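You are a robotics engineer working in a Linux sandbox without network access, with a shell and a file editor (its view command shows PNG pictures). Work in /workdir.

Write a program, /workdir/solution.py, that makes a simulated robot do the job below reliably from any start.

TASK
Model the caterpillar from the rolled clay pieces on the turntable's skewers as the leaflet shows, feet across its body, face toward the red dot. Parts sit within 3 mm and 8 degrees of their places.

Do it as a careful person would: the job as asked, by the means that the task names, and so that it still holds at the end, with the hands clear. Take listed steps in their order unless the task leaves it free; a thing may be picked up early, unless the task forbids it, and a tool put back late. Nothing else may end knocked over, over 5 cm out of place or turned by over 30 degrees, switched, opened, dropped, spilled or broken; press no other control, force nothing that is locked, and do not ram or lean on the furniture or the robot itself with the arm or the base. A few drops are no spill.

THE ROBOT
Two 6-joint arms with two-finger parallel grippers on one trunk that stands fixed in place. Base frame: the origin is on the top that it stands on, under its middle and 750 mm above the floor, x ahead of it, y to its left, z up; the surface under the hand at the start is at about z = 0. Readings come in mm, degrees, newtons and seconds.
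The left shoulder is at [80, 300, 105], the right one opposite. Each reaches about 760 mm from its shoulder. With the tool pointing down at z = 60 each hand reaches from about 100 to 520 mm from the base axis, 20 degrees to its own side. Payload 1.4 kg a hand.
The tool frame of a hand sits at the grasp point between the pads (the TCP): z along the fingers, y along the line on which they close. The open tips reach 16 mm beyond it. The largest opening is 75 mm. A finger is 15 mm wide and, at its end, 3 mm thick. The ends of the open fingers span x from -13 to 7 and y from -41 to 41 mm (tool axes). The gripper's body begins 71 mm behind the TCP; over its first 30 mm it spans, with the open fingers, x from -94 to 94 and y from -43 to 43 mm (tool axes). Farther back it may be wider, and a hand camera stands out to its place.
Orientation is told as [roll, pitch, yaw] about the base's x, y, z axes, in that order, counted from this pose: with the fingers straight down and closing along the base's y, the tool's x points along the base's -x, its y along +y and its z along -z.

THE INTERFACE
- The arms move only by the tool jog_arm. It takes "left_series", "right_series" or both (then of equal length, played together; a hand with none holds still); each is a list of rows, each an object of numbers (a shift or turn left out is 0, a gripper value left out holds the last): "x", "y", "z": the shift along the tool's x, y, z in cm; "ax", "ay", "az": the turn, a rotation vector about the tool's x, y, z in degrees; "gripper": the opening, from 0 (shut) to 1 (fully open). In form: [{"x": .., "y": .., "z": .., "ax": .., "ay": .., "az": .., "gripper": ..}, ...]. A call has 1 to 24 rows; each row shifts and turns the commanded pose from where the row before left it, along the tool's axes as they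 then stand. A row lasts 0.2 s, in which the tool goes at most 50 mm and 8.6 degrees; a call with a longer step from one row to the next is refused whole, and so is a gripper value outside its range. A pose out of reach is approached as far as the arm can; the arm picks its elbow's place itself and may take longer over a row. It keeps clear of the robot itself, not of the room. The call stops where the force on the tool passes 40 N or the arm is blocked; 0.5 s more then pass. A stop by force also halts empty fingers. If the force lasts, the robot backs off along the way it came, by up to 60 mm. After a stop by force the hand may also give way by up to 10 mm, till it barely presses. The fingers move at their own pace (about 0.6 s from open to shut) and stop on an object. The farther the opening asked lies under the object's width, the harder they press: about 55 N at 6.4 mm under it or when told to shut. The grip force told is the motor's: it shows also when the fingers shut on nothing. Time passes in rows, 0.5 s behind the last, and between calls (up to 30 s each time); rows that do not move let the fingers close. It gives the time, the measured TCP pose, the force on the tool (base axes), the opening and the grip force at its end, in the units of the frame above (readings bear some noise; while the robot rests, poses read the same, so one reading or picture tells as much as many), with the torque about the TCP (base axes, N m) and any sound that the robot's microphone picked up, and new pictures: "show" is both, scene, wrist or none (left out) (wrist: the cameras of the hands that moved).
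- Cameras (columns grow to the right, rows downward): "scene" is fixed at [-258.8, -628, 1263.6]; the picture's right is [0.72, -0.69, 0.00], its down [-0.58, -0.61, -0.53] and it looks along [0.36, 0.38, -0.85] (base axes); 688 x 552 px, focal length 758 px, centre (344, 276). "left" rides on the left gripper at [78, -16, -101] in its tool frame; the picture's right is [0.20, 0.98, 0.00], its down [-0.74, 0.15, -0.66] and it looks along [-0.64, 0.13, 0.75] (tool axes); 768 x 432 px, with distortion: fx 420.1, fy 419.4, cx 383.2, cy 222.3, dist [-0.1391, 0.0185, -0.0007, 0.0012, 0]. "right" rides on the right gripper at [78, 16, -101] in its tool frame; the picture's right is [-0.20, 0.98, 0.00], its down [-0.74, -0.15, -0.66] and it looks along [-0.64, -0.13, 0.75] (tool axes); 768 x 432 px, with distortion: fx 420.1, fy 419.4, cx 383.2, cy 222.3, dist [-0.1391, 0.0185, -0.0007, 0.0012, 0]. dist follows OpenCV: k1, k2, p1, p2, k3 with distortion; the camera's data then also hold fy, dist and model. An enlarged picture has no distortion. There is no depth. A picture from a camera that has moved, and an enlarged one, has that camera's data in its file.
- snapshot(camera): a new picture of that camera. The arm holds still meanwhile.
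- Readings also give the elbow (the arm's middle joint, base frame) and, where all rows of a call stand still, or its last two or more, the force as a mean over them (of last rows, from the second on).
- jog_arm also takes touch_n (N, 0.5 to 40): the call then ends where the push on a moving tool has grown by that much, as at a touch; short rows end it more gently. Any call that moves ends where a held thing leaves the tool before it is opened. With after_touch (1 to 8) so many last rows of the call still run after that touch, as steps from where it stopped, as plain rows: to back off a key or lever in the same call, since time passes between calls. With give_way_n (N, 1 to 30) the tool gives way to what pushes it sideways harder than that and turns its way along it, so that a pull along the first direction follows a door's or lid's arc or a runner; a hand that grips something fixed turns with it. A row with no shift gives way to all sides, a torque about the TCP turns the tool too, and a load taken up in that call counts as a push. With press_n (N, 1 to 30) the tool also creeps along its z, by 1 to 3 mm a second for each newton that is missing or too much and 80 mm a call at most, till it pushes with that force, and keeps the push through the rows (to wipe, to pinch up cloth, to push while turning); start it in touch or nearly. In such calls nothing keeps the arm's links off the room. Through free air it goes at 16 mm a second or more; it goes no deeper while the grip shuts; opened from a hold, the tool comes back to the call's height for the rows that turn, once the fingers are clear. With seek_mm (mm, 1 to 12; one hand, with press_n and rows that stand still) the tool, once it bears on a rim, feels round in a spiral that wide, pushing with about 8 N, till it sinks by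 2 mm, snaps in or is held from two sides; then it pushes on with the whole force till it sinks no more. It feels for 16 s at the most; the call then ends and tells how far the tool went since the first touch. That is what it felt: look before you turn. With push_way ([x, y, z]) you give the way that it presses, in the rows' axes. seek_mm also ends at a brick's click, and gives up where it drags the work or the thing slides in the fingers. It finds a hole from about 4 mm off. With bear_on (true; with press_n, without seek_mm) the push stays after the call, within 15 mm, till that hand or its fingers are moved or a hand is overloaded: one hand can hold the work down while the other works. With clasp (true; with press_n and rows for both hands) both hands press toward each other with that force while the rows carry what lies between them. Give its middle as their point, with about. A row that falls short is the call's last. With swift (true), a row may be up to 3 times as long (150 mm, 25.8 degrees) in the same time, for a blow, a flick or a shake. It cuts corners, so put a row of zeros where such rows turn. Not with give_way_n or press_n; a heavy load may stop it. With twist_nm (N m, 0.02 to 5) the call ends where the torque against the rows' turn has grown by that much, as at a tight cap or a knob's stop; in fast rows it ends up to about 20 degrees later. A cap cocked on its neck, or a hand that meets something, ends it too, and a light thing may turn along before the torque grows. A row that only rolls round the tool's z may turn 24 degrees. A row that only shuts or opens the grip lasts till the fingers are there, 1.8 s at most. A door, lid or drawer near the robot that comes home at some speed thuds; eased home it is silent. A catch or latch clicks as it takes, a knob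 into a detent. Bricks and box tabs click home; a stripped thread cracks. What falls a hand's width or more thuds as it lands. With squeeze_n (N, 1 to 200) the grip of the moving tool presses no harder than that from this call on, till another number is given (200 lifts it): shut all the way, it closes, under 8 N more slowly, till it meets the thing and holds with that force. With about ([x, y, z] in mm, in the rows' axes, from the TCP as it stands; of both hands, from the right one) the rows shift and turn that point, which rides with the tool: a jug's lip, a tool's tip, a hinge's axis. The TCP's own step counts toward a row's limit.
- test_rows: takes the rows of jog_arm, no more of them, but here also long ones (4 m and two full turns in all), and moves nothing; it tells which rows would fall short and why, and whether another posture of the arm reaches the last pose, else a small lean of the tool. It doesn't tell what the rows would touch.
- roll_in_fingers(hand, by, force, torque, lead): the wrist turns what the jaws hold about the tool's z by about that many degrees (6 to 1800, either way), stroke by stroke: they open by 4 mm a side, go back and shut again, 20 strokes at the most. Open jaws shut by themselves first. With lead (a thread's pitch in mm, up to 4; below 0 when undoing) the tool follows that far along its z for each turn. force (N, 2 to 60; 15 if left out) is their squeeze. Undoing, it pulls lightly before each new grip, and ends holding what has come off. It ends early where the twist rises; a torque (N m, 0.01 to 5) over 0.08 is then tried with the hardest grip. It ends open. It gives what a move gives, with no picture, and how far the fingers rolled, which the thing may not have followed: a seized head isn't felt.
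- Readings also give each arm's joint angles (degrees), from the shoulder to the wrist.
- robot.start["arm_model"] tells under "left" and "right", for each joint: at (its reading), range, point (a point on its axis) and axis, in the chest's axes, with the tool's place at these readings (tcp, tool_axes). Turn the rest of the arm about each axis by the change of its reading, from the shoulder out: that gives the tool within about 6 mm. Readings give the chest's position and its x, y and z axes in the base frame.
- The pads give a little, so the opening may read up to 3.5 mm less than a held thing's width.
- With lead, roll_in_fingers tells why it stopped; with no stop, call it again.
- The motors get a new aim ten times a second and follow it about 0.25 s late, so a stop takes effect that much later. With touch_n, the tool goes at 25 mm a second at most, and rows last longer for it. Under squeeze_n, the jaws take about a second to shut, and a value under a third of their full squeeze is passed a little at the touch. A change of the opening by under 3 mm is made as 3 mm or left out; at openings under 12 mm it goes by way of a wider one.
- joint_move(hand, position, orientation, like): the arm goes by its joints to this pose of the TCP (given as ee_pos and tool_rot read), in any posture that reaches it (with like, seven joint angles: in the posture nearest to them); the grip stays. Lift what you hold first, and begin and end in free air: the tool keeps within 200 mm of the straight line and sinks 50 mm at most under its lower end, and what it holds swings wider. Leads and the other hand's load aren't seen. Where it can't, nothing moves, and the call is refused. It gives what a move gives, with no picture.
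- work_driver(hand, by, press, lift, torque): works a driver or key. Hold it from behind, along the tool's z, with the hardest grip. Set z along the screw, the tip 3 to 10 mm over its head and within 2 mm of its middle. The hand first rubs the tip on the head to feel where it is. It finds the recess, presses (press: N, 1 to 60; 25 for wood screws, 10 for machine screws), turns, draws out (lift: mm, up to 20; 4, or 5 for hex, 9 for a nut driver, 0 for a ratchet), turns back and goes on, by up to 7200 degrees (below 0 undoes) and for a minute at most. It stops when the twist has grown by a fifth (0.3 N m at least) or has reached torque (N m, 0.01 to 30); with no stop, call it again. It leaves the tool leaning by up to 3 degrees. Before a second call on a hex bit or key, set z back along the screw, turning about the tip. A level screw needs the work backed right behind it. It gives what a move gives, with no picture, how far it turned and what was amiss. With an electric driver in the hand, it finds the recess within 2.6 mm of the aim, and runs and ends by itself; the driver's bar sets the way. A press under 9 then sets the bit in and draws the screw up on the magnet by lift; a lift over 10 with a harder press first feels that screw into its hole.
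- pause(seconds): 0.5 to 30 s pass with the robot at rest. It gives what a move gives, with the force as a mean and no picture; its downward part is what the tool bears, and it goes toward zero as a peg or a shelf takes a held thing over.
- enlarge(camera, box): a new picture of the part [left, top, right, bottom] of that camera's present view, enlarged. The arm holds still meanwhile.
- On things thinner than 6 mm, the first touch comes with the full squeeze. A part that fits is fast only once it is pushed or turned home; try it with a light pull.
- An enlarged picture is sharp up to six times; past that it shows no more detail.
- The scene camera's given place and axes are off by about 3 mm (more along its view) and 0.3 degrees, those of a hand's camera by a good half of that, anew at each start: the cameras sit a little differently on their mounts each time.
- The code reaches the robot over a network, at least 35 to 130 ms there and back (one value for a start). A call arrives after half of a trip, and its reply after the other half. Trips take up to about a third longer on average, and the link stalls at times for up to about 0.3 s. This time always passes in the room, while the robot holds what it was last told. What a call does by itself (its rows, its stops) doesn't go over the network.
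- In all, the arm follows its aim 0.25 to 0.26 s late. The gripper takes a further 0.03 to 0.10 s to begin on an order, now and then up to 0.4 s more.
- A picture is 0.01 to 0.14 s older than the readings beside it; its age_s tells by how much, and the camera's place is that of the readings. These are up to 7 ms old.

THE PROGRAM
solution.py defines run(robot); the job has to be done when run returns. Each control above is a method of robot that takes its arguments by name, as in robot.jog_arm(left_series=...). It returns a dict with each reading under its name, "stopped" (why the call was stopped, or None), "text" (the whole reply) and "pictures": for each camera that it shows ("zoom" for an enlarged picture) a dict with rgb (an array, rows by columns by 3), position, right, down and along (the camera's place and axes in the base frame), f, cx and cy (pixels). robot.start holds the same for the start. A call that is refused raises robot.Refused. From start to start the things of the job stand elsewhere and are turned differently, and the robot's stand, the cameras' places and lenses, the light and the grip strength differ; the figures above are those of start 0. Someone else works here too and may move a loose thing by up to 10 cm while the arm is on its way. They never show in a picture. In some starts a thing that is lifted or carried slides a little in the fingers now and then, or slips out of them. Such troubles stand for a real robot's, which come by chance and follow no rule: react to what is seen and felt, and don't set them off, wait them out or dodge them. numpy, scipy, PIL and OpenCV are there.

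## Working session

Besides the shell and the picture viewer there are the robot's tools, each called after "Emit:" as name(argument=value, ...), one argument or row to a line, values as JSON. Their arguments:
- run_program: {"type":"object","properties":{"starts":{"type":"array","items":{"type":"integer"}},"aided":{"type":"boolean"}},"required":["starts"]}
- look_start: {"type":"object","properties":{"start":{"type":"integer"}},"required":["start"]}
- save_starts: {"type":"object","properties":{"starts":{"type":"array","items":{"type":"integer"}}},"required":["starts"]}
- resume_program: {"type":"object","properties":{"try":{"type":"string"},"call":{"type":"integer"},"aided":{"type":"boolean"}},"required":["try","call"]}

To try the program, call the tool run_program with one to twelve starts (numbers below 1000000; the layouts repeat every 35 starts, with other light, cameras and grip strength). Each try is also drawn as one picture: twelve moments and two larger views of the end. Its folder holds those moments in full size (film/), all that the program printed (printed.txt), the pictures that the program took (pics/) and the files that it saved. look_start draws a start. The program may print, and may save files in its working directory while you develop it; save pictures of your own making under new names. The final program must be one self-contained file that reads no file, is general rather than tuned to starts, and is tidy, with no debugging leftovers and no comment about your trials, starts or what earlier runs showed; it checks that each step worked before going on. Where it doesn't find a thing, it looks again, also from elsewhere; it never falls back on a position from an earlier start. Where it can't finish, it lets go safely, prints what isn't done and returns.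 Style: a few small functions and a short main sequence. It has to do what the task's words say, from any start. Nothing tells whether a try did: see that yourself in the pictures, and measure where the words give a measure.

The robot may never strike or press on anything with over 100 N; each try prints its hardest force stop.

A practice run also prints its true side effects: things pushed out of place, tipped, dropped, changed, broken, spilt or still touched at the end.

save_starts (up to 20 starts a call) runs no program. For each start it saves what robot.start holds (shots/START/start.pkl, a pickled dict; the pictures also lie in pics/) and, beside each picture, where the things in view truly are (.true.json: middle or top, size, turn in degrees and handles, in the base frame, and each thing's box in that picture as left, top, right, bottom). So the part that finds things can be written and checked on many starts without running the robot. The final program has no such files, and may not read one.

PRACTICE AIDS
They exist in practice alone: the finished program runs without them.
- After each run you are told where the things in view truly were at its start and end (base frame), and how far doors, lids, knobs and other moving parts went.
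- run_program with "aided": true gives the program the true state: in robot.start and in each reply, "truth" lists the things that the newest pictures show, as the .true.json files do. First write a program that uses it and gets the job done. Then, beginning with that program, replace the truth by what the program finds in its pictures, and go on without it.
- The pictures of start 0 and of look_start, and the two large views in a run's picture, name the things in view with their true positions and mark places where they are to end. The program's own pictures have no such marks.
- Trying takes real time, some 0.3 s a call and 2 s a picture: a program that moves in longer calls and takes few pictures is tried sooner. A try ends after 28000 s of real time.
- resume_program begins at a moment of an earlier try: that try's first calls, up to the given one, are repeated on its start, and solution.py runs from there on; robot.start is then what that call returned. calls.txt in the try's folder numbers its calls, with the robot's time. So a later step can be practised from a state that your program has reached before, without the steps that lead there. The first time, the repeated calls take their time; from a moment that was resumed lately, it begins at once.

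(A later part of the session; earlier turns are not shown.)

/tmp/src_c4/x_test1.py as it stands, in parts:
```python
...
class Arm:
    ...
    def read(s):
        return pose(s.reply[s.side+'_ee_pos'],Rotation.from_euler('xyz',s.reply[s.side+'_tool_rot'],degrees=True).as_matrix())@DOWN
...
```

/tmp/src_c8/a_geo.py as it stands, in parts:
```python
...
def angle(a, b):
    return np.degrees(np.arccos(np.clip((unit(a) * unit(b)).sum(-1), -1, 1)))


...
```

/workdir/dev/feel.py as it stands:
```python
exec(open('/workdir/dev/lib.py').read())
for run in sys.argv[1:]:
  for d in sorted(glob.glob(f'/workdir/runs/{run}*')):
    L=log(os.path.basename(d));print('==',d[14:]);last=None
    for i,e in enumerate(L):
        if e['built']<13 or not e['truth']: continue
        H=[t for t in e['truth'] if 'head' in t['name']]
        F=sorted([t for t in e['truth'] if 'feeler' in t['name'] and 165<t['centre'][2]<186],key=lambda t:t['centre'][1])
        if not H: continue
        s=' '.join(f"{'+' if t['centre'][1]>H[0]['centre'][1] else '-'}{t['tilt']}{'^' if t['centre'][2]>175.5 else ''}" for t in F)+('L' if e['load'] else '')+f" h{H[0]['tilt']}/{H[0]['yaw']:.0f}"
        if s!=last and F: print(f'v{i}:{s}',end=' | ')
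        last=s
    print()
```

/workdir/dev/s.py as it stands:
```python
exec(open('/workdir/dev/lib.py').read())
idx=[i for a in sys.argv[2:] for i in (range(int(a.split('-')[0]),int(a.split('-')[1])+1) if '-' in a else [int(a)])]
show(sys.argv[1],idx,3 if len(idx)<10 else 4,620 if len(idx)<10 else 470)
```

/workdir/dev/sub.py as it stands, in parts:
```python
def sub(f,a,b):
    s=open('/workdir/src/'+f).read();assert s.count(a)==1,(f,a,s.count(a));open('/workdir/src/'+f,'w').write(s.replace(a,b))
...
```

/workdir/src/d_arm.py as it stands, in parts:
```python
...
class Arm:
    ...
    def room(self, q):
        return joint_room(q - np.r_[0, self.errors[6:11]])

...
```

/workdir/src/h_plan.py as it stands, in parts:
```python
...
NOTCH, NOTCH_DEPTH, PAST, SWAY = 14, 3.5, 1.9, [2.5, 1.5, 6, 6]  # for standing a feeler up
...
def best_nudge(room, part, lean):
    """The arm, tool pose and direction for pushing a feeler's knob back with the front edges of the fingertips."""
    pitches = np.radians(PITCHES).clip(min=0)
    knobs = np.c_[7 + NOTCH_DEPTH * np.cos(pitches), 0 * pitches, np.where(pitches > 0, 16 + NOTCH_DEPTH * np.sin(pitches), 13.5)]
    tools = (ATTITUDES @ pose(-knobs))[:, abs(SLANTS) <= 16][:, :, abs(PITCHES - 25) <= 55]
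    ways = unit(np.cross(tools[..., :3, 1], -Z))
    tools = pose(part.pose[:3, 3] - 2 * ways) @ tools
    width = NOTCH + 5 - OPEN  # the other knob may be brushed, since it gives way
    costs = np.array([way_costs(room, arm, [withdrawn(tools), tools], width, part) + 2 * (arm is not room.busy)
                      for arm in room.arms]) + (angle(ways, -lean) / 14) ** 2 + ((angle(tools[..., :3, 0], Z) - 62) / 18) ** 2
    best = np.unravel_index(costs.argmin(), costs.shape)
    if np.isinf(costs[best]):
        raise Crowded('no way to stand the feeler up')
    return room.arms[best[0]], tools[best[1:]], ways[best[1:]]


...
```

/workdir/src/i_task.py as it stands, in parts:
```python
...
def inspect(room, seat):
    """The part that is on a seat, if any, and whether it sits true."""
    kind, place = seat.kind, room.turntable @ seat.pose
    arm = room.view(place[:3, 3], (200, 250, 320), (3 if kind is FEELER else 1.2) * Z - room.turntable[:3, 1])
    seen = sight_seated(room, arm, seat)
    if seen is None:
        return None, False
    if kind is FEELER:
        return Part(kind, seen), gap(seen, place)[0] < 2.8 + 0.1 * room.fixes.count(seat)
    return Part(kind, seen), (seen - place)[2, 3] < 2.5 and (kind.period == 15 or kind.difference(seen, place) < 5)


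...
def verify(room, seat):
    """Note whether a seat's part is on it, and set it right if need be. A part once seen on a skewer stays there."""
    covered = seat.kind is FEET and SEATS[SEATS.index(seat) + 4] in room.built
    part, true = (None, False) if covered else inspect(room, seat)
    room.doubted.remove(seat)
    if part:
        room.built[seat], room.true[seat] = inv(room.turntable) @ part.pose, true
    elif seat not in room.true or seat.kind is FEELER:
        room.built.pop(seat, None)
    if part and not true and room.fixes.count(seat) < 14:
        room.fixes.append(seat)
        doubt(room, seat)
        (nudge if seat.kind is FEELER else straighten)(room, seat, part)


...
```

Emit:
resume_program(
  try="020_start7",
  call=924,
  aided=true,
)

```text
start 7: the program ran to its end; ended at 2310 s after 777 calls; force stops 0; side effects: none; picture: runs/032_start7/film.png
truly, at the start (base frame, mm): modelling turntable middle [376.0, -56.0, 74.0], turned -90.0 degrees; pair of clay feet middle [319.0, 293.0, 17.0], turned -43.0 degrees; grey clay ball middle [237.0, 245.0, 34.0], turned -65.0 degrees; pair of clay feet middle [421.0, 298.0, 17.0], turned 122.0 degrees; red clay ball middle [294.0, 161.0, 32.0], turned 175.0 degrees; yellow clay bobble middle [182.0, -217.0, 9.0], turned 141.0 degrees; pair of clay feet middle [199.0, 135.0, 17.0], turned -7.0 degrees; cream clay ball middle [553.0, 257.0, 19.0], turned 76.0 degrees; yellow clay bobble middle [377.0, -354.0, 19.0], turned 121.0 degrees; pair of clay feet middle [255.0, 335.0, 17.0], turned 31.0 degrees; brown clay ball middle [463.0, 172.0, 25.0], turned 176.0 degrees; yellow clay bobble middle [300.0, -476.0, 9.0], turned 90.0 degrees; blue clay collar middle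 [299.0, -398.0, 16.0], turned -1.0 degrees; green clay head middle [435.0, -310.0, 35.0], turned -73.0 degrees; red clay feeler middle [254.0, -270.0, 16.0], turned -142.0 degrees; red clay feeler middle [186.0, -169.0, 6.0], turned -9.0 degrees
truly, at the end (base frame, mm): modelling turntable middle [376.0, -56.0, 74.0], turned -90.0 degrees; pair of clay feet middle [378.0, -92.0, 53.0], turned -90.0 degrees; grey clay ball middle [372.0, 2.0, 83.0], turned -108.0 degrees; pair of clay feet middle [371.0, 2.0, 53.0], turned 94.0 degrees; red clay ball middle [382.0, -48.0, 81.0], turned 125.0 degrees; yellow clay bobble middle [378.0, -93.0, 105.0], turned 140.0 degrees; pair of clay feet middle [368.0, -131.0, 53.0], turned -90.0 degrees; cream clay ball middle [378.0, -93.0, 78.0], turned 21.0 degrees; yellow clay bobble middle [367.0, -131.0, 99.0], turned 158.0 degrees; pair of clay feet middle [382.0, -47.0, 53.0], turned 91.0 degrees; brown clay ball middle [367.0, -131.0, 74.0], turned -147.0 degrees; yellow clay bobble middle [382.0, -48.0, 112.0], turned 151.0 degrees; blue clay collar middle [371.0, 2.0, 112.0], turned 4.0 degrees; green clay head middle [372.0, 3.0, 143.0], turned -91.0 degrees; red clay feeler middle [374.0, 13.0, 174.0], turned -107.0 degrees; red clay feeler middle [371.0, -9.0, 174.0], turned -105.0 degrees
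```

```bash
cd /workdir; grep -h RESULT runs/032_start7/dev.txt | cut -d' ' -f3- | python3 -c "
import sys,re
for l in sys.stdin:
    w=l.split();s=[x for x in w if re.match(r'^-?[\d.]+:',x)]
    print(' '.join(x for x in w if x not in s[1:-3]))"
```

```text
v9] RESULT 0 False -> 5/0 [-1.8 -2.3]
v15] RESULT 0 False d36 l30 0.1:-2.4,-1.7 2.2:-2.0,-1.5 3.7:1.4,-2.9 5/0 -> 5/0 [ 2.1 -2.1]
v24] RESULT 0 False d30 l-19 -0.4:-2.6,1.4 3.1:-1.5,2.3 5.3:1.0,2.4 5.6:1.4,1.4 4/0 -> 9/0 [-3.6 -2.8]
v33] RESULT 0 True d23 l30 -0.8:-4.2,-1.8 5.2:-1.3,0.3 6.4:0.0,0.5 8.3:2.0,0.7 2/0 -> 2/0 [1.9 1.1]
v46] RESULT 1 False -> 11/8 [-2.5 3. ]
v54] RESULT 1 False d36 r30 -0.3:-3.2,2.3 2.8:-0.3,2.8 3.0:0.3,3.1 3.8:2.3,3.9 11/8 -> 11/8 [2.7 3.2]
v64] RESULT 1 False d34 r-19 -0.4:-3.4,-2.4 5.2:-0.5,-3.5 6.4:-0.0,-2.9 8.2:1.7,-1.3 12/8 -> 12/8 [-4.3 2.1]
v73] RESULT 1 False d11 r30 -0.2:-4.7,0.9 5.3:-1.8,0.3 6.2:-0.7,-0.4 7.9:3.1,0.8 12/7 -> 12/7 [ 3.9 -0.5]
v83] RESULT 1 True d8 r-19 1.2:-3.9,-0.6 7.0:0.9,0.9 7.3:1.0,0.8 7.8:2.2,-2.3 12/3 -> 12/4 [-0.7 2. ]
v89] RESULT 0 False -> 12/4 [3.6 4.8]
v102] RESULT 0 True d22 l29 0.6:-5.6,2.2 9.8:1.4,-0.3 9.4:1.1,0.3 10.4:2.4,0.6 4/4 -> 4/4 [-0.3 -2.1]
v112] RESULT 1 False -> 4/10 [3.7 3.6]
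v124] RESULT 1 False d44 r-19 -0.2:-3.7,-3.6 5.6:-1.4,-1.2 7.7:0.6,-0.9 9.6:3.1,0.5 8/8 -> 8/8 [-4.1 -0.8]
v133] RESULT 1 False d4 l29 0.3:-4.2,0.3 3.7:-2.6,0.8 5.9:-0.4,0.7 7.8:1.5,1.4 8/4 -> 8/6 [1.4 3.4]
v143] RESULT 1 True d22 r-29 0.0:-3.4,1.4 5.2:0.7,0.2 5.7:1.1,-0.2 6.2:1.8,-0.1 7/2 -> 7/4 [-1.2 -2.3]
v149] RESULT 0 False -> 7/4 [ 0.3 -3.3]
v158] RESULT 0 True d5 l-29 -0.1:-3.3,-0.3 2.5:-1.6,0.4 4.3:-0.6,-0.9 5.8:1.6,-0.8 0/10 -> 0/10 [0.2 0.7]
v164] RESULT 1 False -> 0/10 [-2.2 -4.7]
v174] RESULT 1 False d35 l29 -0.6:-4.3,-3.0 4.3:-2.3,-3.3 6.1:-0.4,-2.5 6.7:2.3,-1.9 0/6 -> 0/8 [ 3.7 -1.7]
v185] RESULT 1 True d36 r29 -0.6:-3.3,-2.4 5.5:-0.5,-1.7 7.0:1.3,-0.7 7.4:2.1,0.2 0/1 -> 0/0 [-0.1 0.6]
v196] RESULT 0 False -> 10/0 [ 3.7 -3.4]
v208] RESULT 0 False d43 l-19 -0.4:-3.7,3.4 4.5:-1.1,1.9 6.6:1.4,3.2 7.7:3.0,2.2 10/0 -> 10/0 [-3.6 -3.3]
v218] RESULT 0 True d28 l30 0.8:-4.3,-2.3 6.6:0.2,-1.0 7.8:1.0,-0.6 8.4:1.5,-0.4 2/0 -> 2/0 [1.8 0.4]
v227] RESULT 1 False -> 4/12 [-4.3 -5.1]
v240] RESULT 1 True d20 l29 0.6:-6.3,-2.3 8.9:0.7,-0.4 9.4:0.8,-0.3 10.6:2.0,-0.4 4/4 -> 4/4 [2.2 1.1]
v253] RESULT 0 False -> 10/4 [2.3 5. ]
v266] RESULT 0 True d10 l29 0.3:-5.4,0.9 8.8:1.2,0.1 8.7:1.0,0.2 9.1:1.5,0.6 3/4 -> 3/4 [-0. -2.1]
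v285] RESULT 1 False -> 10/11 [ 3.1 -4.9]
v296] RESULT 1 True d2 r29 0.0:-5.8,-0.2 7.2:-0.9,0.8 8.4:0.3,1.1 9.9:2.0,0.7 10/4 -> 10/4 [-1.9 1.9]
```

```bash
cd /workdir; cat > /tmp/e1.py <<'EOF'
exec(open('/workdir/dev/sub.py').read())
sub('h_plan.py',"(angle(ways, -lean) / 14) ** 2","(angle(ways, -lean) / 12) ** 2")
sub('i_task.py','< 2.8 + 0.1 * room.fixes.count(seat)','< 3 + min(room.fixes.count(seat) / 10, 0.8)')
sub('i_task.py','room.fixes.count(seat) < 14','room.fixes.count(seat) < 20')
EOF
python3 /tmp/e1.py; ./mk.sh
cat dev/t.sh dev/b.sh
```

```text
1696 solution.py
#!/bin/sh
# troubles with context
for f in /workdir/runs/$1*/dev.txt; do echo "== $f"; grep -B${2:-4} "\(put_on\|verify\|recover\) TROUBLE" $f | grep -v "survey\|sight_turn" | cut -c1-${3:-185}; done
#!/bin/sh
# the lines about one kind: run kind [from-call to-call]
grep -h "$2\|best_rest\|best_seating\|TROUBLE\|STOP\|MAKESHIFT" /workdir/runs/$1/dev.txt | grep -v survey | awk -F'[[ ]' -v a=${3:-0} -v b=${4:-99999} '$2>=a && $2<=b' | sed 's/  */ /g; s/ t[0-9]* v/ v/; s/measure_load/load/; s/ moved \[[^]]*\]//' | cut -c1-150
```

Emit:
run_program(
  starts=[73,84,94,104,96,79],
  aided=true,
)

```text
start 73: the program ran to its end; ended at 1800 s after 1262 calls; force stops 0; side effects: none; picture: runs/033_start73/film.png
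truly, at the start (base frame, mm): modelling turntable middle [376.0, -256.0, 74.0], turned -90.0 degrees; pair of clay feet middle [360.0, 48.0, 17.0], turned 155.0 degrees; grey clay ball middle [306.0, 284.0, 25.0], turned 9.0 degrees; pair of clay feet middle [204.0, 140.0, 17.0], turned 118.0 degrees; red clay ball middle [481.0, 107.0, 32.0], turned 162.0 degrees; yellow clay bobble middle [319.0, -471.0, 19.0], turned -77.0 degrees; pair of clay feet middle [190.0, 39.0, 15.0], turned -78.0 degrees; cream clay ball middle [65.0, -48.0, 19.0], turned 60.0 degrees; yellow clay bobble middle [431.0, -558.0, 19.0], turned 177.0 degrees; pair of clay feet middle [283.0, -58.0, 17.0], turned 53.0 degrees; brown clay ball middle [507.0, 5.0, 25.0], turned 101.0 degrees; yellow clay bobble middle [313.0, -606.0, 19.0], turned -171.0 degrees; blue clay collar middle [197.0, -167.0, 16.0], turned -148.0 degrees; green clay head middle [120.0, -514.0, 24.0], turned 24.0 degrees; red clay feeler middle [387.0, -564.0, 16.0], turned 70.0 degrees; red clay feeler middle [381.0, -642.0, 16.0], turned -128.0 degrees
truly, at the end (base frame, mm): modelling turntable middle [376.0, -256.0, 74.0], turned -90.0 degrees; pair of clay feet middle [371.0, -197.0, 53.0], turned 89.0 degrees; grey clay ball middle [372.0, -197.0, 83.0], turned 64.0 degrees; pair of clay feet middle [378.0, -293.0, 53.0], turned 90.0 degrees; red clay ball middle [382.0, -248.0, 81.0], turned 144.0 degrees; yellow clay bobble middle [377.0, -292.0, 105.0], turned 179.0 degrees; pair of clay feet middle [368.0, -331.0, 53.0], turned 91.0 degrees; cream clay ball middle [378.0, -293.0, 78.0], turned -29.0 degrees; yellow clay bobble middle [382.0, -248.0, 112.0], turned 177.0 degrees; pair of clay feet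 middle [382.0, -248.0, 53.0], turned -90.0 degrees; brown clay ball middle [368.0, -331.0, 74.0], turned -159.0 degrees; yellow clay bobble middle [368.0, -330.0, 99.0], turned 69.0 degrees; green clay head middle [372.0, -198.0, 143.0], turned -86.0 degrees; red clay feeler middle [371.0, -211.0, 174.0], turned 168.0 degrees; red clay feeler middle [371.0, -187.0, 174.0], turned 164.0 degrees
The caterpillar is done.
built 15 t 1799.6 calls 1237 pics 426

start 84: the program ran to its end; ended at 2269 s after 1544 calls; force stops 0; side effects: none; picture: runs/033_start84/film.png
truly, at the start (base frame, mm): modelling turntable middle [376.0, -256.0, 74.0], turned -90.0 degrees; pair of clay feet middle [180.0, -45.0, 10.0], turned 85.0 degrees; grey clay ball middle [554.0, 64.0, 24.0], turned 5.0 degrees; pair of clay feet middle [455.0, -26.0, 17.0], turned -150.0 degrees; red clay ball middle [350.0, 139.0, 32.0], turned 23.0 degrees; pair of clay feet middle [99.0, -71.0, 7.0], turned -115.0 degrees; cream clay ball middle [341.0, 57.0, 29.0], turned -65.0 degrees; pair of clay feet middle [214.0, 123.0, 17.0], turned 180.0 degrees; brown clay ball middle [279.0, 139.0, 25.0], turned 109.0 degrees; blue clay collar middle [404.0, -566.0, 16.0], turned -24.0 degrees; green clay head middle [436.0, -472.0, 35.0], turned -139.0 degrees; red clay feeler middle [312.0, -426.0, 16.0], turned -46.0 degrees; red clay feeler middle [452.0, -584.0, 16.0], turned 96.0 degrees; caterpillar ware board middle [356.0, -256.0, 12.0], turned -90.0 degrees; caterpillar leaflet middle [620.0, -270.0, 133.0], turned -90.0 degrees
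truly, at the end (base frame, mm): modelling turntable middle [376.0, -256.0, 74.0], turned -90.0 degrees; pair of clay feet middle [378.0, -292.0, 53.0], turned -89.0 degrees; grey clay ball middle [372.0, -198.0, 83.0], turned -31.0 degrees; pair of clay feet middle [372.0, -198.0, 53.0], turned -88.0 degrees; red clay ball middle [382.0, -248.0, 81.0], turned -21.0 degrees; yellow clay bobble middle [368.0, -331.0, 99.0], turned -141.0 degrees; pair of clay feet middle [368.0, -331.0, 53.0], turned -90.0 degrees; cream clay ball middle [378.0, -293.0, 78.0], turned -141.0 degrees; yellow clay bobble middle [383.0, -248.0, 112.0], turned -18.0 degrees; pair of clay feet middle [382.0, -248.0, 53.0], turned -90.0 degrees; brown clay ball middle [368.0, -331.0, 74.0], turned 14.0 degrees; yellow clay bobble middle [378.0, -293.0, 105.0], turned -79.0 degrees; blue clay collar middle [372.0, -198.0, 112.0], turned -56.0 degrees; green clay head middle [372.0, -198.0, 143.0], turned -93.0 degrees; red clay feeler middle [374.0, -187.0, 174.0], turned -18.0 degrees; red clay feeler middle [373.0, -209.0, 174.0], turned -19.0 degrees
The caterpillar is done.
built 15 t 2269.1 calls 1525 pics 532

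start 94: the program ran to its end; ended at 223 s after 133 calls; force stops 0; side effects: none; picture: runs/033_start94/film.png
truly, at the start (base frame, mm): modelling turntable middle [376.0, -256.0, 74.0], turned -90.0 degrees; pair of clay feet middle [344.0, 151.0, 14.0], turned 158.0 degrees; grey clay ball middle [288.0, 81.0, 34.0], turned 132.0 degrees; pair of clay feet middle [455.0, 131.0, 17.0], turned 158.0 degrees; red clay ball middle [176.0, 2.0, 22.0], turned -46.0 degrees; yellow clay bobble middle [456.0, -423.0, 19.0], turned 20.0 degrees; pair of clay feet middle [279.0, 181.0, 7.0], turned -51.0 degrees; cream clay ball middle [431.0, -42.0, 29.0], turned -120.0 degrees; yellow clay bobble middle [304.0, -655.0, 19.0], turned 95.0 degrees; pair of clay feet middle [241.0, -87.0, 17.0], turned 76.0 degrees; brown clay ball middle [405.0, 139.0, 25.0], turned -73.0 degrees; yellow clay bobble middle [266.0, -470.0, 19.0], turned 160.0 degrees; blue clay collar middle [191.0, -415.0, 13.0], turned 119.0 degrees; green clay head middle [329.0, -592.0, 35.0], turned 61.0 degrees; red clay feeler middle [476.0, -543.0, 16.0], turned -90.0 degrees; red clay feeler middle [188.0, -569.0, 11.0], turned -127.0 degrees
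truly, at the end (base frame, mm): modelling turntable middle [376.0, -256.0, 74.0], turned -90.0 degrees; pair of clay feet middle [344.0, 151.0, 14.0], turned 158.0 degrees; grey clay ball middle [288.0, 81.0, 34.0], turned 132.0 degrees; pair of clay feet middle [455.0, 131.0, 17.0], turned 158.0 degrees; red clay ball middle [176.0, 2.0, 22.0], turned -46.0 degrees; yellow clay bobble middle [456.0, -423.0, 19.0], turned 20.0 degrees; pair of clay feet middle [279.0, 181.0, 7.0], turned -51.0 degrees; cream clay ball middle [431.0, -42.0, 29.0], turned -120.0 degrees; yellow clay bobble middle [304.0, -655.0, 19.0], turned 95.0 degrees; pair of clay feet middle [241.0, -87.0, 17.0], turned 76.0 degrees; brown clay ball middle [405.0, 139.0, 25.0], turned -73.0 degrees; blue clay collar middle [191.0, -415.0, 13.0], turned 119.0 degrees; green clay head middle [329.0, -592.0, 35.0], turned 61.0 degrees; red clay feeler middle [476.0, -543.0, 16.0], turned -90.0 degrees; red clay feeler middle [188.0, -569.0, 11.0], turned -127.0 degrees
the left camera finds no turntable; looking again
the left camera finds no turntable; looking again
the left camera finds no turntable; looking again
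the left camera finds no turntable; looking again
the left camera finds no turntable; looking again
Not done. Missing: ['feet', 'feet', 'feet', 'feet', 'grey ball', 'red ball', 'cream ball', 'brown ball', 'bobble', 'bobble', 'bobble', 'collar', 'head', 'feeler', 'feeler']. Not seen to sit true: [].
built 0 t 222.8 calls 133 pics 52

start 104: the program ran to its end; ended at 324 s after 191 calls; force stops 0; side effects: none; picture: runs/033_start104/film.png
truly, at the start (base frame, mm): modelling turntable middle [376.0, -256.0, 74.0], turned -90.0 degrees; pair of clay feet middle [347.0, 43.0, 17.0], turned -167.0 degrees; grey clay ball middle [171.0, -86.0, 24.0], turned -85.0 degrees; pair of clay feet middle [98.0, 30.0, 7.0], turned 77.0 degrees; red clay ball middle [555.0, -9.0, 22.0], turned 135.0 degrees; yellow clay bobble middle [391.0, -650.0, 19.0], turned -167.0 degrees; pair of clay feet middle [326.0, 108.0, 17.0], turned -128.0 degrees; cream clay ball middle [489.0, 117.0, 29.0], turned -113.0 degrees; yellow clay bobble middle [271.0, -590.0, 19.0], turned -49.0 degrees; pair of clay feet middle [167.0, 56.0, 7.0], turned 4.0 degrees; brown clay ball middle [239.0, 78.0, 25.0], turned 47.0 degrees; yellow clay bobble middle [332.0, -631.0, 19.0], turned -21.0 degrees; blue clay collar middle [208.0, -560.0, 16.0], turned 68.0 degrees; green clay head middle [209.0, -439.0, 35.0], turned -98.0 degrees; red clay feeler middle [485.0, -524.0, 16.0], turned 34.0 degrees; red clay feeler middle [377.0, -628.0, 16.0], turned -110.0 degrees
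truly, at the end (base frame, mm): modelling turntable middle [376.0, -256.0, 74.0], turned -90.0 degrees; pair of clay feet middle [347.0, 43.0, 17.0], turned -167.0 degrees; grey clay ball middle [171.0, -86.0, 24.0], turned -85.0 degrees; pair of clay feet middle [98.0, 30.0, 7.0], turned 77.0 degrees; red clay ball middle [555.0, -9.0, 22.0], turned 135.0 degrees; yellow clay bobble middle [391.0, -650.0, 19.0], turned -167.0 degrees; pair of clay feet middle [326.0, 108.0, 17.0], turned -128.0 degrees; cream clay ball middle [489.0, 117.0, 29.0], turned -113.0 degrees; yellow clay bobble middle [271.0, -590.0, 19.0], turned -49.0 degrees; pair of clay feet middle [167.0, 56.0, 7.0], turned 4.0 degrees; brown clay ball middle [239.0, 78.0, 25.0], turned 47.0 degrees; yellow clay bobble middle [332.0, -631.0, 19.0], turned -21.0 degrees; blue clay collar middle [208.0, -560.0, 16.0], turned 68.0 degrees; green clay head middle [209.0, -439.0, 35.0], turned -98.0 degrees; red clay feeler middle [485.0, -524.0, 16.0], turned 34.0 degrees; red clay feeler middle [377.0, -628.0, 16.0], turned -110.0 degrees
the right arm falls short; looking again
the right arm falls short; looking again
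the left arm falls short; looking again
the left arm falls short; looking again
the left camera finds no turntable; looking again
Not done. Missing: ['feet', 'feet', 'feet', 'feet', 'grey ball', 'red ball', 'cream ball', 'brown ball', 'bobble', 'bobble', 'bobble', 'collar', 'head', 'feeler', 'feeler']. Not seen to sit true: [].
built 0 t 323.7 calls 191 pics 75

start 96: the program ran to its end; ended at 1732 s after 1162 calls; force stops 0; side effects: none; picture: runs/033_start96/film.png
truly, at the start (base frame, mm): modelling turntable middle [376.0, -156.0, 74.0], turned -90.0 degrees; pair of clay feet middle [662.0, 130.0, 7.0], turned 85.0 degrees; grey clay ball middle [365.0, 77.0, 34.0], turned 82.0 degrees; pair of clay feet middle [198.0, 53.0, 17.0], turned -149.0 degrees; red clay ball middle [402.0, 208.0, 32.0], turned 172.0 degrees; yellow clay bobble middle [305.0, -481.0, 19.0], turned -43.0 degrees; pair of clay feet middle [249.0, 106.0, 17.0], turned -87.0 degrees; cream clay ball middle [348.0, 374.0, 19.0], turned -62.0 degrees; yellow clay bobble middle [348.0, -382.0, 19.0], turned -96.0 degrees; pair of clay feet middle [168.0, 171.0, 7.0], turned -70.0 degrees; brown clay ball middle [431.0, 109.0, 25.0], turned -57.0 degrees; yellow clay bobble middle [437.0, -517.0, 19.0], turned -127.0 degrees; blue clay collar middle [206.0, -195.0, 16.0], turned 46.0 degrees; green clay head middle [251.0, -392.0, 35.0], turned -105.0 degrees; red clay feeler middle [196.0, -345.0, 13.0], turned -103.0 degrees; red clay feeler middle [262.0, -311.0, 16.0], turned 150.0 degrees
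truly, at the end (base frame, mm): modelling turntable middle [376.0, -156.0, 74.0], turned -90.0 degrees; pair of clay feet middle [368.0, -231.0, 53.0], turned -90.0 degrees; grey clay ball middle [372.0, -98.0, 83.0], turned 30.0 degrees; pair of clay feet middle [382.0, -148.0, 53.0], turned -90.0 degrees; red clay ball middle [381.0, -148.0, 81.0], turned 89.0 degrees; yellow clay bobble middle [381.0, -148.0, 112.0], turned -104.0 degrees; pair of clay feet middle [372.0, -98.0, 53.0], turned -88.0 degrees; cream clay ball middle [378.0, -193.0, 78.0], turned 121.0 degrees; yellow clay bobble middle [367.0, -231.0, 99.0], turned -36.0 degrees; pair of clay feet middle [378.0, -194.0, 53.0], turned -90.0 degrees; brown clay ball middle [368.0, -232.0, 74.0], turned 36.0 degrees; yellow clay bobble middle [378.0, -193.0, 105.0], turned -8.0 degrees; blue clay collar middle [371.0, -98.0, 112.0], turned 68.0 degrees; green clay head middle [371.0, -98.0, 143.0], turned -90.0 degrees; red clay feeler middle [372.0, -86.0, 174.0], turned 76.0 degrees; red clay feeler middle [370.0, -112.0, 174.0], turned -41.0 degrees
the fingers missed the feeler; looking again
The caterpillar is done.
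built 15 t 1732.3 calls 1134 pics 380

start 79: the program ran to its end; ended at 1546 s after 1032 calls; force stops 0; side effects: none; picture: runs/033_start79/film.png
truly, at the start (base frame, mm): modelling turntable middle [347.0, -51.0, 74.0], turned 163.0 degrees; pair of clay feet middle [196.0, 119.0, 17.0], turned 139.0 degrees; grey clay ball middle [461.0, 226.0, 34.0], turned -14.0 degrees; pair of clay feet middle [602.0, 205.0, 7.0], turned 3.0 degrees; red clay ball middle [436.0, 310.0, 32.0], turned -113.0 degrees; yellow clay bobble middle [325.0, -352.0, 19.0], turned -21.0 degrees; pair of clay feet middle [264.0, 338.0, 17.0], turned -173.0 degrees; cream clay ball middle [333.0, 314.0, 29.0], turned -163.0 degrees; yellow clay bobble middle [366.0, -274.0, 19.0], turned 177.0 degrees; pair of clay feet middle [347.0, 216.0, 17.0], turned -16.0 degrees; yellow clay bobble middle [327.0, -291.0, 19.0], turned 90.0 degrees; blue clay collar middle [398.0, -440.0, 16.0], turned 37.0 degrees; green clay head middle [209.0, -350.0, 35.0], turned -104.0 degrees; red clay feeler middle [476.0, -367.0, 16.0], turned -60.0 degrees; red clay feeler middle [494.0, -300.0, 16.0], turned -142.0 degrees; caterpillar ware board middle [356.0, -56.0, 12.0], turned -90.0 degrees
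truly, at the end (base frame, mm): modelling turntable middle [347.0, -51.0, 74.0], turned 163.0 degrees; pair of clay feet middle [311.0, -42.0, 53.0], turned -16.0 degrees; grey clay ball middle [403.0, -64.0, 83.0], turned -68.0 degrees; pair of clay feet middle [277.0, -22.0, 53.0], turned -17.0 degrees; red clay ball middle [352.0, -59.0, 81.0], turned -92.0 degrees; yellow clay bobble middle [277.0, -21.0, 99.0], turned -176.0 degrees; pair of clay feet middle [352.0, -59.0, 53.0], turned -17.0 degrees; cream clay ball middle [310.0, -42.0, 78.0], turned 110.0 degrees; yellow clay bobble middle [352.0, -59.0, 112.0], turned -98.0 degrees; pair of clay feet middle [403.0, -63.0, 53.0], turned -18.0 degrees; brown clay ball middle [277.0, -22.0, 74.0], turned 10.0 degrees; yellow clay bobble middle [311.0, -42.0, 105.0], turned 41.0 degrees; blue clay collar middle [403.0, -64.0, 112.0], turned 119.0 degrees; green clay head middle [403.0, -64.0, 143.0], turned 165.0 degrees; red clay feeler middle [392.0, -60.0, 174.0], turned 129.0 degrees; red clay feeler middle [414.0, -66.0, 174.0], turned -179.0 degrees
the left arm cannot reach there; looking again
The caterpillar is done.
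built 15 t 1546.1 calls 1010 pics 322
```

```bash
cd /workdir; cut -c1-200 runs/033_start94/dev.txt | head; echo; cut -c1-220 runs/033_start104/dev.txt | head -30; grep -h calibrate runs/033_start{73,84}/dev.txt | cut -c1-220; python3 dev/feel.py 033 | cut -c1-600; python3 dev/s.py 033_start94 0-11
```

```text
[18 t34 v5] calibrate TROUBLE Trouble the left camera finds no turntable ['calibrate', 'find_turntable']
[34 t60 v11] calibrate TROUBLE Trouble the left camera finds no turntable ['calibrate', 'find_turntable']
[50 t85 v17] calibrate TROUBLE Trouble the left camera finds no turntable ['calibrate', 'find_turntable']
[73 t118 v26] calibrate left [-19.7 -12.3   3.4   0.5  -0.2   2.3   0.1  -0.1  -0.   -0.1  -2.2   0.    0.1   0.2  -0.    0.    0.3   0.3   1.6  -0.1  -0.   -0. ] [-3.1 -3.3  4.6]
[96 t156 v36] calibrate right [ 14.6 -13.   -3.2  -0.2  -0.3   1.6  -0.3   0.7   2.7   2.   -1.1   0.   -0.    0.1  -0.1   0.    1.3   2.7  -0.8  -0.1   0.1   0.1] [0.1 1.2 1.9]
[116 t195 v45] survey TROUBLE Trouble the left camera finds no turntable ['survey', 'find_turntable']
[132 t220 v51] calibrate TROUBLE Trouble the left camera finds no turntable ['calibrate', 'find_turntable']

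[29 t49 v10] calibrate left [-7.7 -2.   2.6  0.  -0.7 -0.1  0.6 -0.1 -0.5  0.2 -0.3  0.   0.1  0.2  0.   0.   1.7  2.1  4.  -0.2 -0.1 -0.2] [-3.8 -5.1  2.9]
[60 t104 v24] calibrate right [-27.3  -0.7  -0.7   0.   -0.4  -0.4  -0.4   0.8  -5.5   0.7   1.7   0.   -0.1  -0.1  -0.7   0.    0.7   1.6   3.2  -0.1   0.1   0.1] [-0.7 -3.   0.8]
[86 t148 v33] calibrate left [-6.7 -4.   2.7  0.3 -0.5  0.1  0.2  0.1 -0.7  0.3 -0.2  0.   0.1  0.2  0.   0.   1.3  2.6  4.1 -0.1 -0.1 -0.2] [-3.6 -5.3  2.8]
[117 t203 v47] calibrate right [-25.9  -1.6  -0.7   0.2  -0.4  -0.2  -0.2   0.5  -5.5   0.6   1.7   0.   -0.1  -0.   -0.6   0.    0.6   1.2   3.5  -0.1   0.1   0.1] [-0.6 -3.2  0.6]
[139 t239 v56] survey TROUBLE OutOfReach the right arm falls short ['survey', 'travel', 'follow']
[157 t267 v62] calibrate TROUBLE OutOfReach the left arm falls short ['calibrate', 'travel', 'follow']
[174 t294 v68] calibrate TROUBLE OutOfReach the left arm falls short ['calibrate', 'travel', 'follow']
[190 t321 v74] calibrate TROUBLE Trouble the left camera finds no turntable ['calibrate', 'find_turntable']
[29 t48 v10] calibrate left [ 9.2 -6.5  1.8  0.6 -0.5 -0.1 -0.1 -0.4  0.9 -0.7  0.8  0.   0.   0.4  0.3  0.   0.9 -0.2  1.2  0.   0.  -0. ] [-5.1 -4.5  0.6]
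[60 t105 v24] calibrate right [  6.2 -10.2  -1.8   0.1   0.   -0.2  -0.2   0.3   0.8   0.8   1.    0.   -0.1   0.3  -0.3   0.   -0.1   0.3   2.8  -0.   -0.1  -0.1] [-1.3 -2.6  3.3]
[29 t47 v10] calibrate left [-7.1  4.6  2.6  0.6 -0.2  1.9 -0.4  0.2 -0.8 -2.  -1.4  0.   0.1  0.5  0.1  0.   0.4  0.1 -0.8  0.  -0.1 -0.1] [-1.6 -4.   3.1]
[61 t104 v24] calibrate right [ 6.7 -0.1 -1.1 -0.1 -0.6  1.2  0.4  0.3 -0.7  1.9 -0.8  0.  -0.1  0.3 -0.2  0.   0.2  1.   3.7 -0.1  0.1  0.1] [-4.  -5.6 -3.6]
== 033_start104

== 033_start73
v215:+1^L h0/-90 | v216:+2 h0/-90 | v224:+2L h0/-90 | v225:+2 h0/-90 | v229:+2L h0/-90 | v234:+12L h0/-89 | v242:-1^ +12L h0/-89 | v243:-5 +12 h0/-89 | v247:-4 +12 h0/-89 | v248:-3 +12 h0/-89 | v249:-2 +12 h0/-89 | v252:-3 +12 h0/-89 | v253:-10 +12 h0/-89 | v258:-9 +12 h0/-89 | v259:-5 +12 h0/-89 | v260:-4 +12 h0/-89 | v261:-3 +12 h0/-89 | v262:-2 +12 h0/-89 | v263:-11 +12 h0/-89 | v270:-10 +12 h0/-89 | v271:-7 +12 h0/-89 | v272:-4 +12 h0/-89 | v273:-3 +12 h0/-89 | v274:-1 +12 h0/-89 | v276:-4 +12 h0/-89 | v287:-4 +11 h0/-89 | v288:-4 +10 h0/-89 | v289:-4 +6 h0/-89 | v290:-4 +5 h0/-89 | v291:-
== 033_start79
v232:+23^L h0/165 | v246:-0^L h0/165 | v247:-0 h0/165 | v267:-0L h0/165 | v272:-8 +1^L h1/167 | v273:-7 +6 h0/170 | v279:-7 +3 h0/170 | v280:-7 +2 h0/170 | v281:-7 +9 h0/170 | v286:-7 +7 h0/170 | v288:-7 +5 h0/170 | v289:-7 +1 h0/170 | v290:-7 +2 h0/170 | v291:-7 +4 h0/170 | v298:-7 +6L h0/170 | v299:-12 +6 h0/165 | v306:-11 +6 h0/165 | v307:-8 +6 h0/165 | v308:-5 +6 h0/165 | v309:-3 +6 h0/165 | v310:-0 +6 h0/165 | v312:-1 +6 h0/165 | v313:-3 +6 h0/165 | v314:-4 +6 h0/165 | 
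== 033_start84
v235:+1^L h1/-89 | v236:+10 h0/-89 | v241:+8 h0/-89 | v242:+6 h0/-89 | v243:+4 h0/-89 | v244:+0 h0/-89 | v245:+10 h0/-89 | v250:+8 h0/-89 | v251:+5 h0/-89 | v252:+3 h0/-89 | v253:+2 h0/-89 | v256:+3 h0/-89 | v264:+3L h0/-89 | v269:-2^ +7L h0/-89 | v270:-9 +7 h0/-89 | v274:-8 +8 h0/-89 | v275:-7 +8 h0/-89 | v280:-8 +9 h0/-89 | v281:-10 +9 h0/-89 | v287:-9 +9 h0/-89 | v288:-8 +9 h0/-89 | v293:-9 +9 h0/-89 | v294:-7 +10 h0/-89 | v295:-6 +10 h0/-89 | v298:-8 +10 h0/-89 | v303:-7 +10 h0/-89 | v305:-9 +10 h0/-89 | v311:-8 +9 h0/-89 | v312:-7 +10 h0/-89 | v315:-10 +10 h0/-89 | v320:-9 +10 h0/-89 | v3
== 033_start94

== 033_start96
v284:+0^L h0/-90 | v285:+11 h0/-90 | v290:+10 h0/-90 | v291:+8 h0/-90 | v292:+5 h1/-90 | v293:+4 h0/-90 | v302:+4L h0/-90 | v307:-0^ +4L h0/-90 | v308:-10 +5 h0/-90 | v313:-8 +5 h0/-90 | v315:-4 +5 h0/-90 | v316:-3 +5 h0/-90 | v318:-1 +5 h0/-90 | v319:-2 +5 h0/-90 | v320:-3 +6 h0/-90 | v321:-4 +6 h0/-90 | v330:-6 +9 h0/-90 | v331:-6 +6 h0/-90 | v332:-7 +3 h0/-90 | v333:-7 +7 h0/-90 | v337:-6 +3 h0/-90 | v339:-6 +5 h0/-90 | v349:-6 +9 h0/-90 | v350:-5 +9 h0/-90 | v351:-3 +9 h0/-90 | v353:-2 +9 h0/-90 | v365:-2 +5 h0/-90 | v366:-2 +1 h0/-90 | v369:-2 +4 h0/-90 | v370:-2 +3 h0/-90 | 
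```

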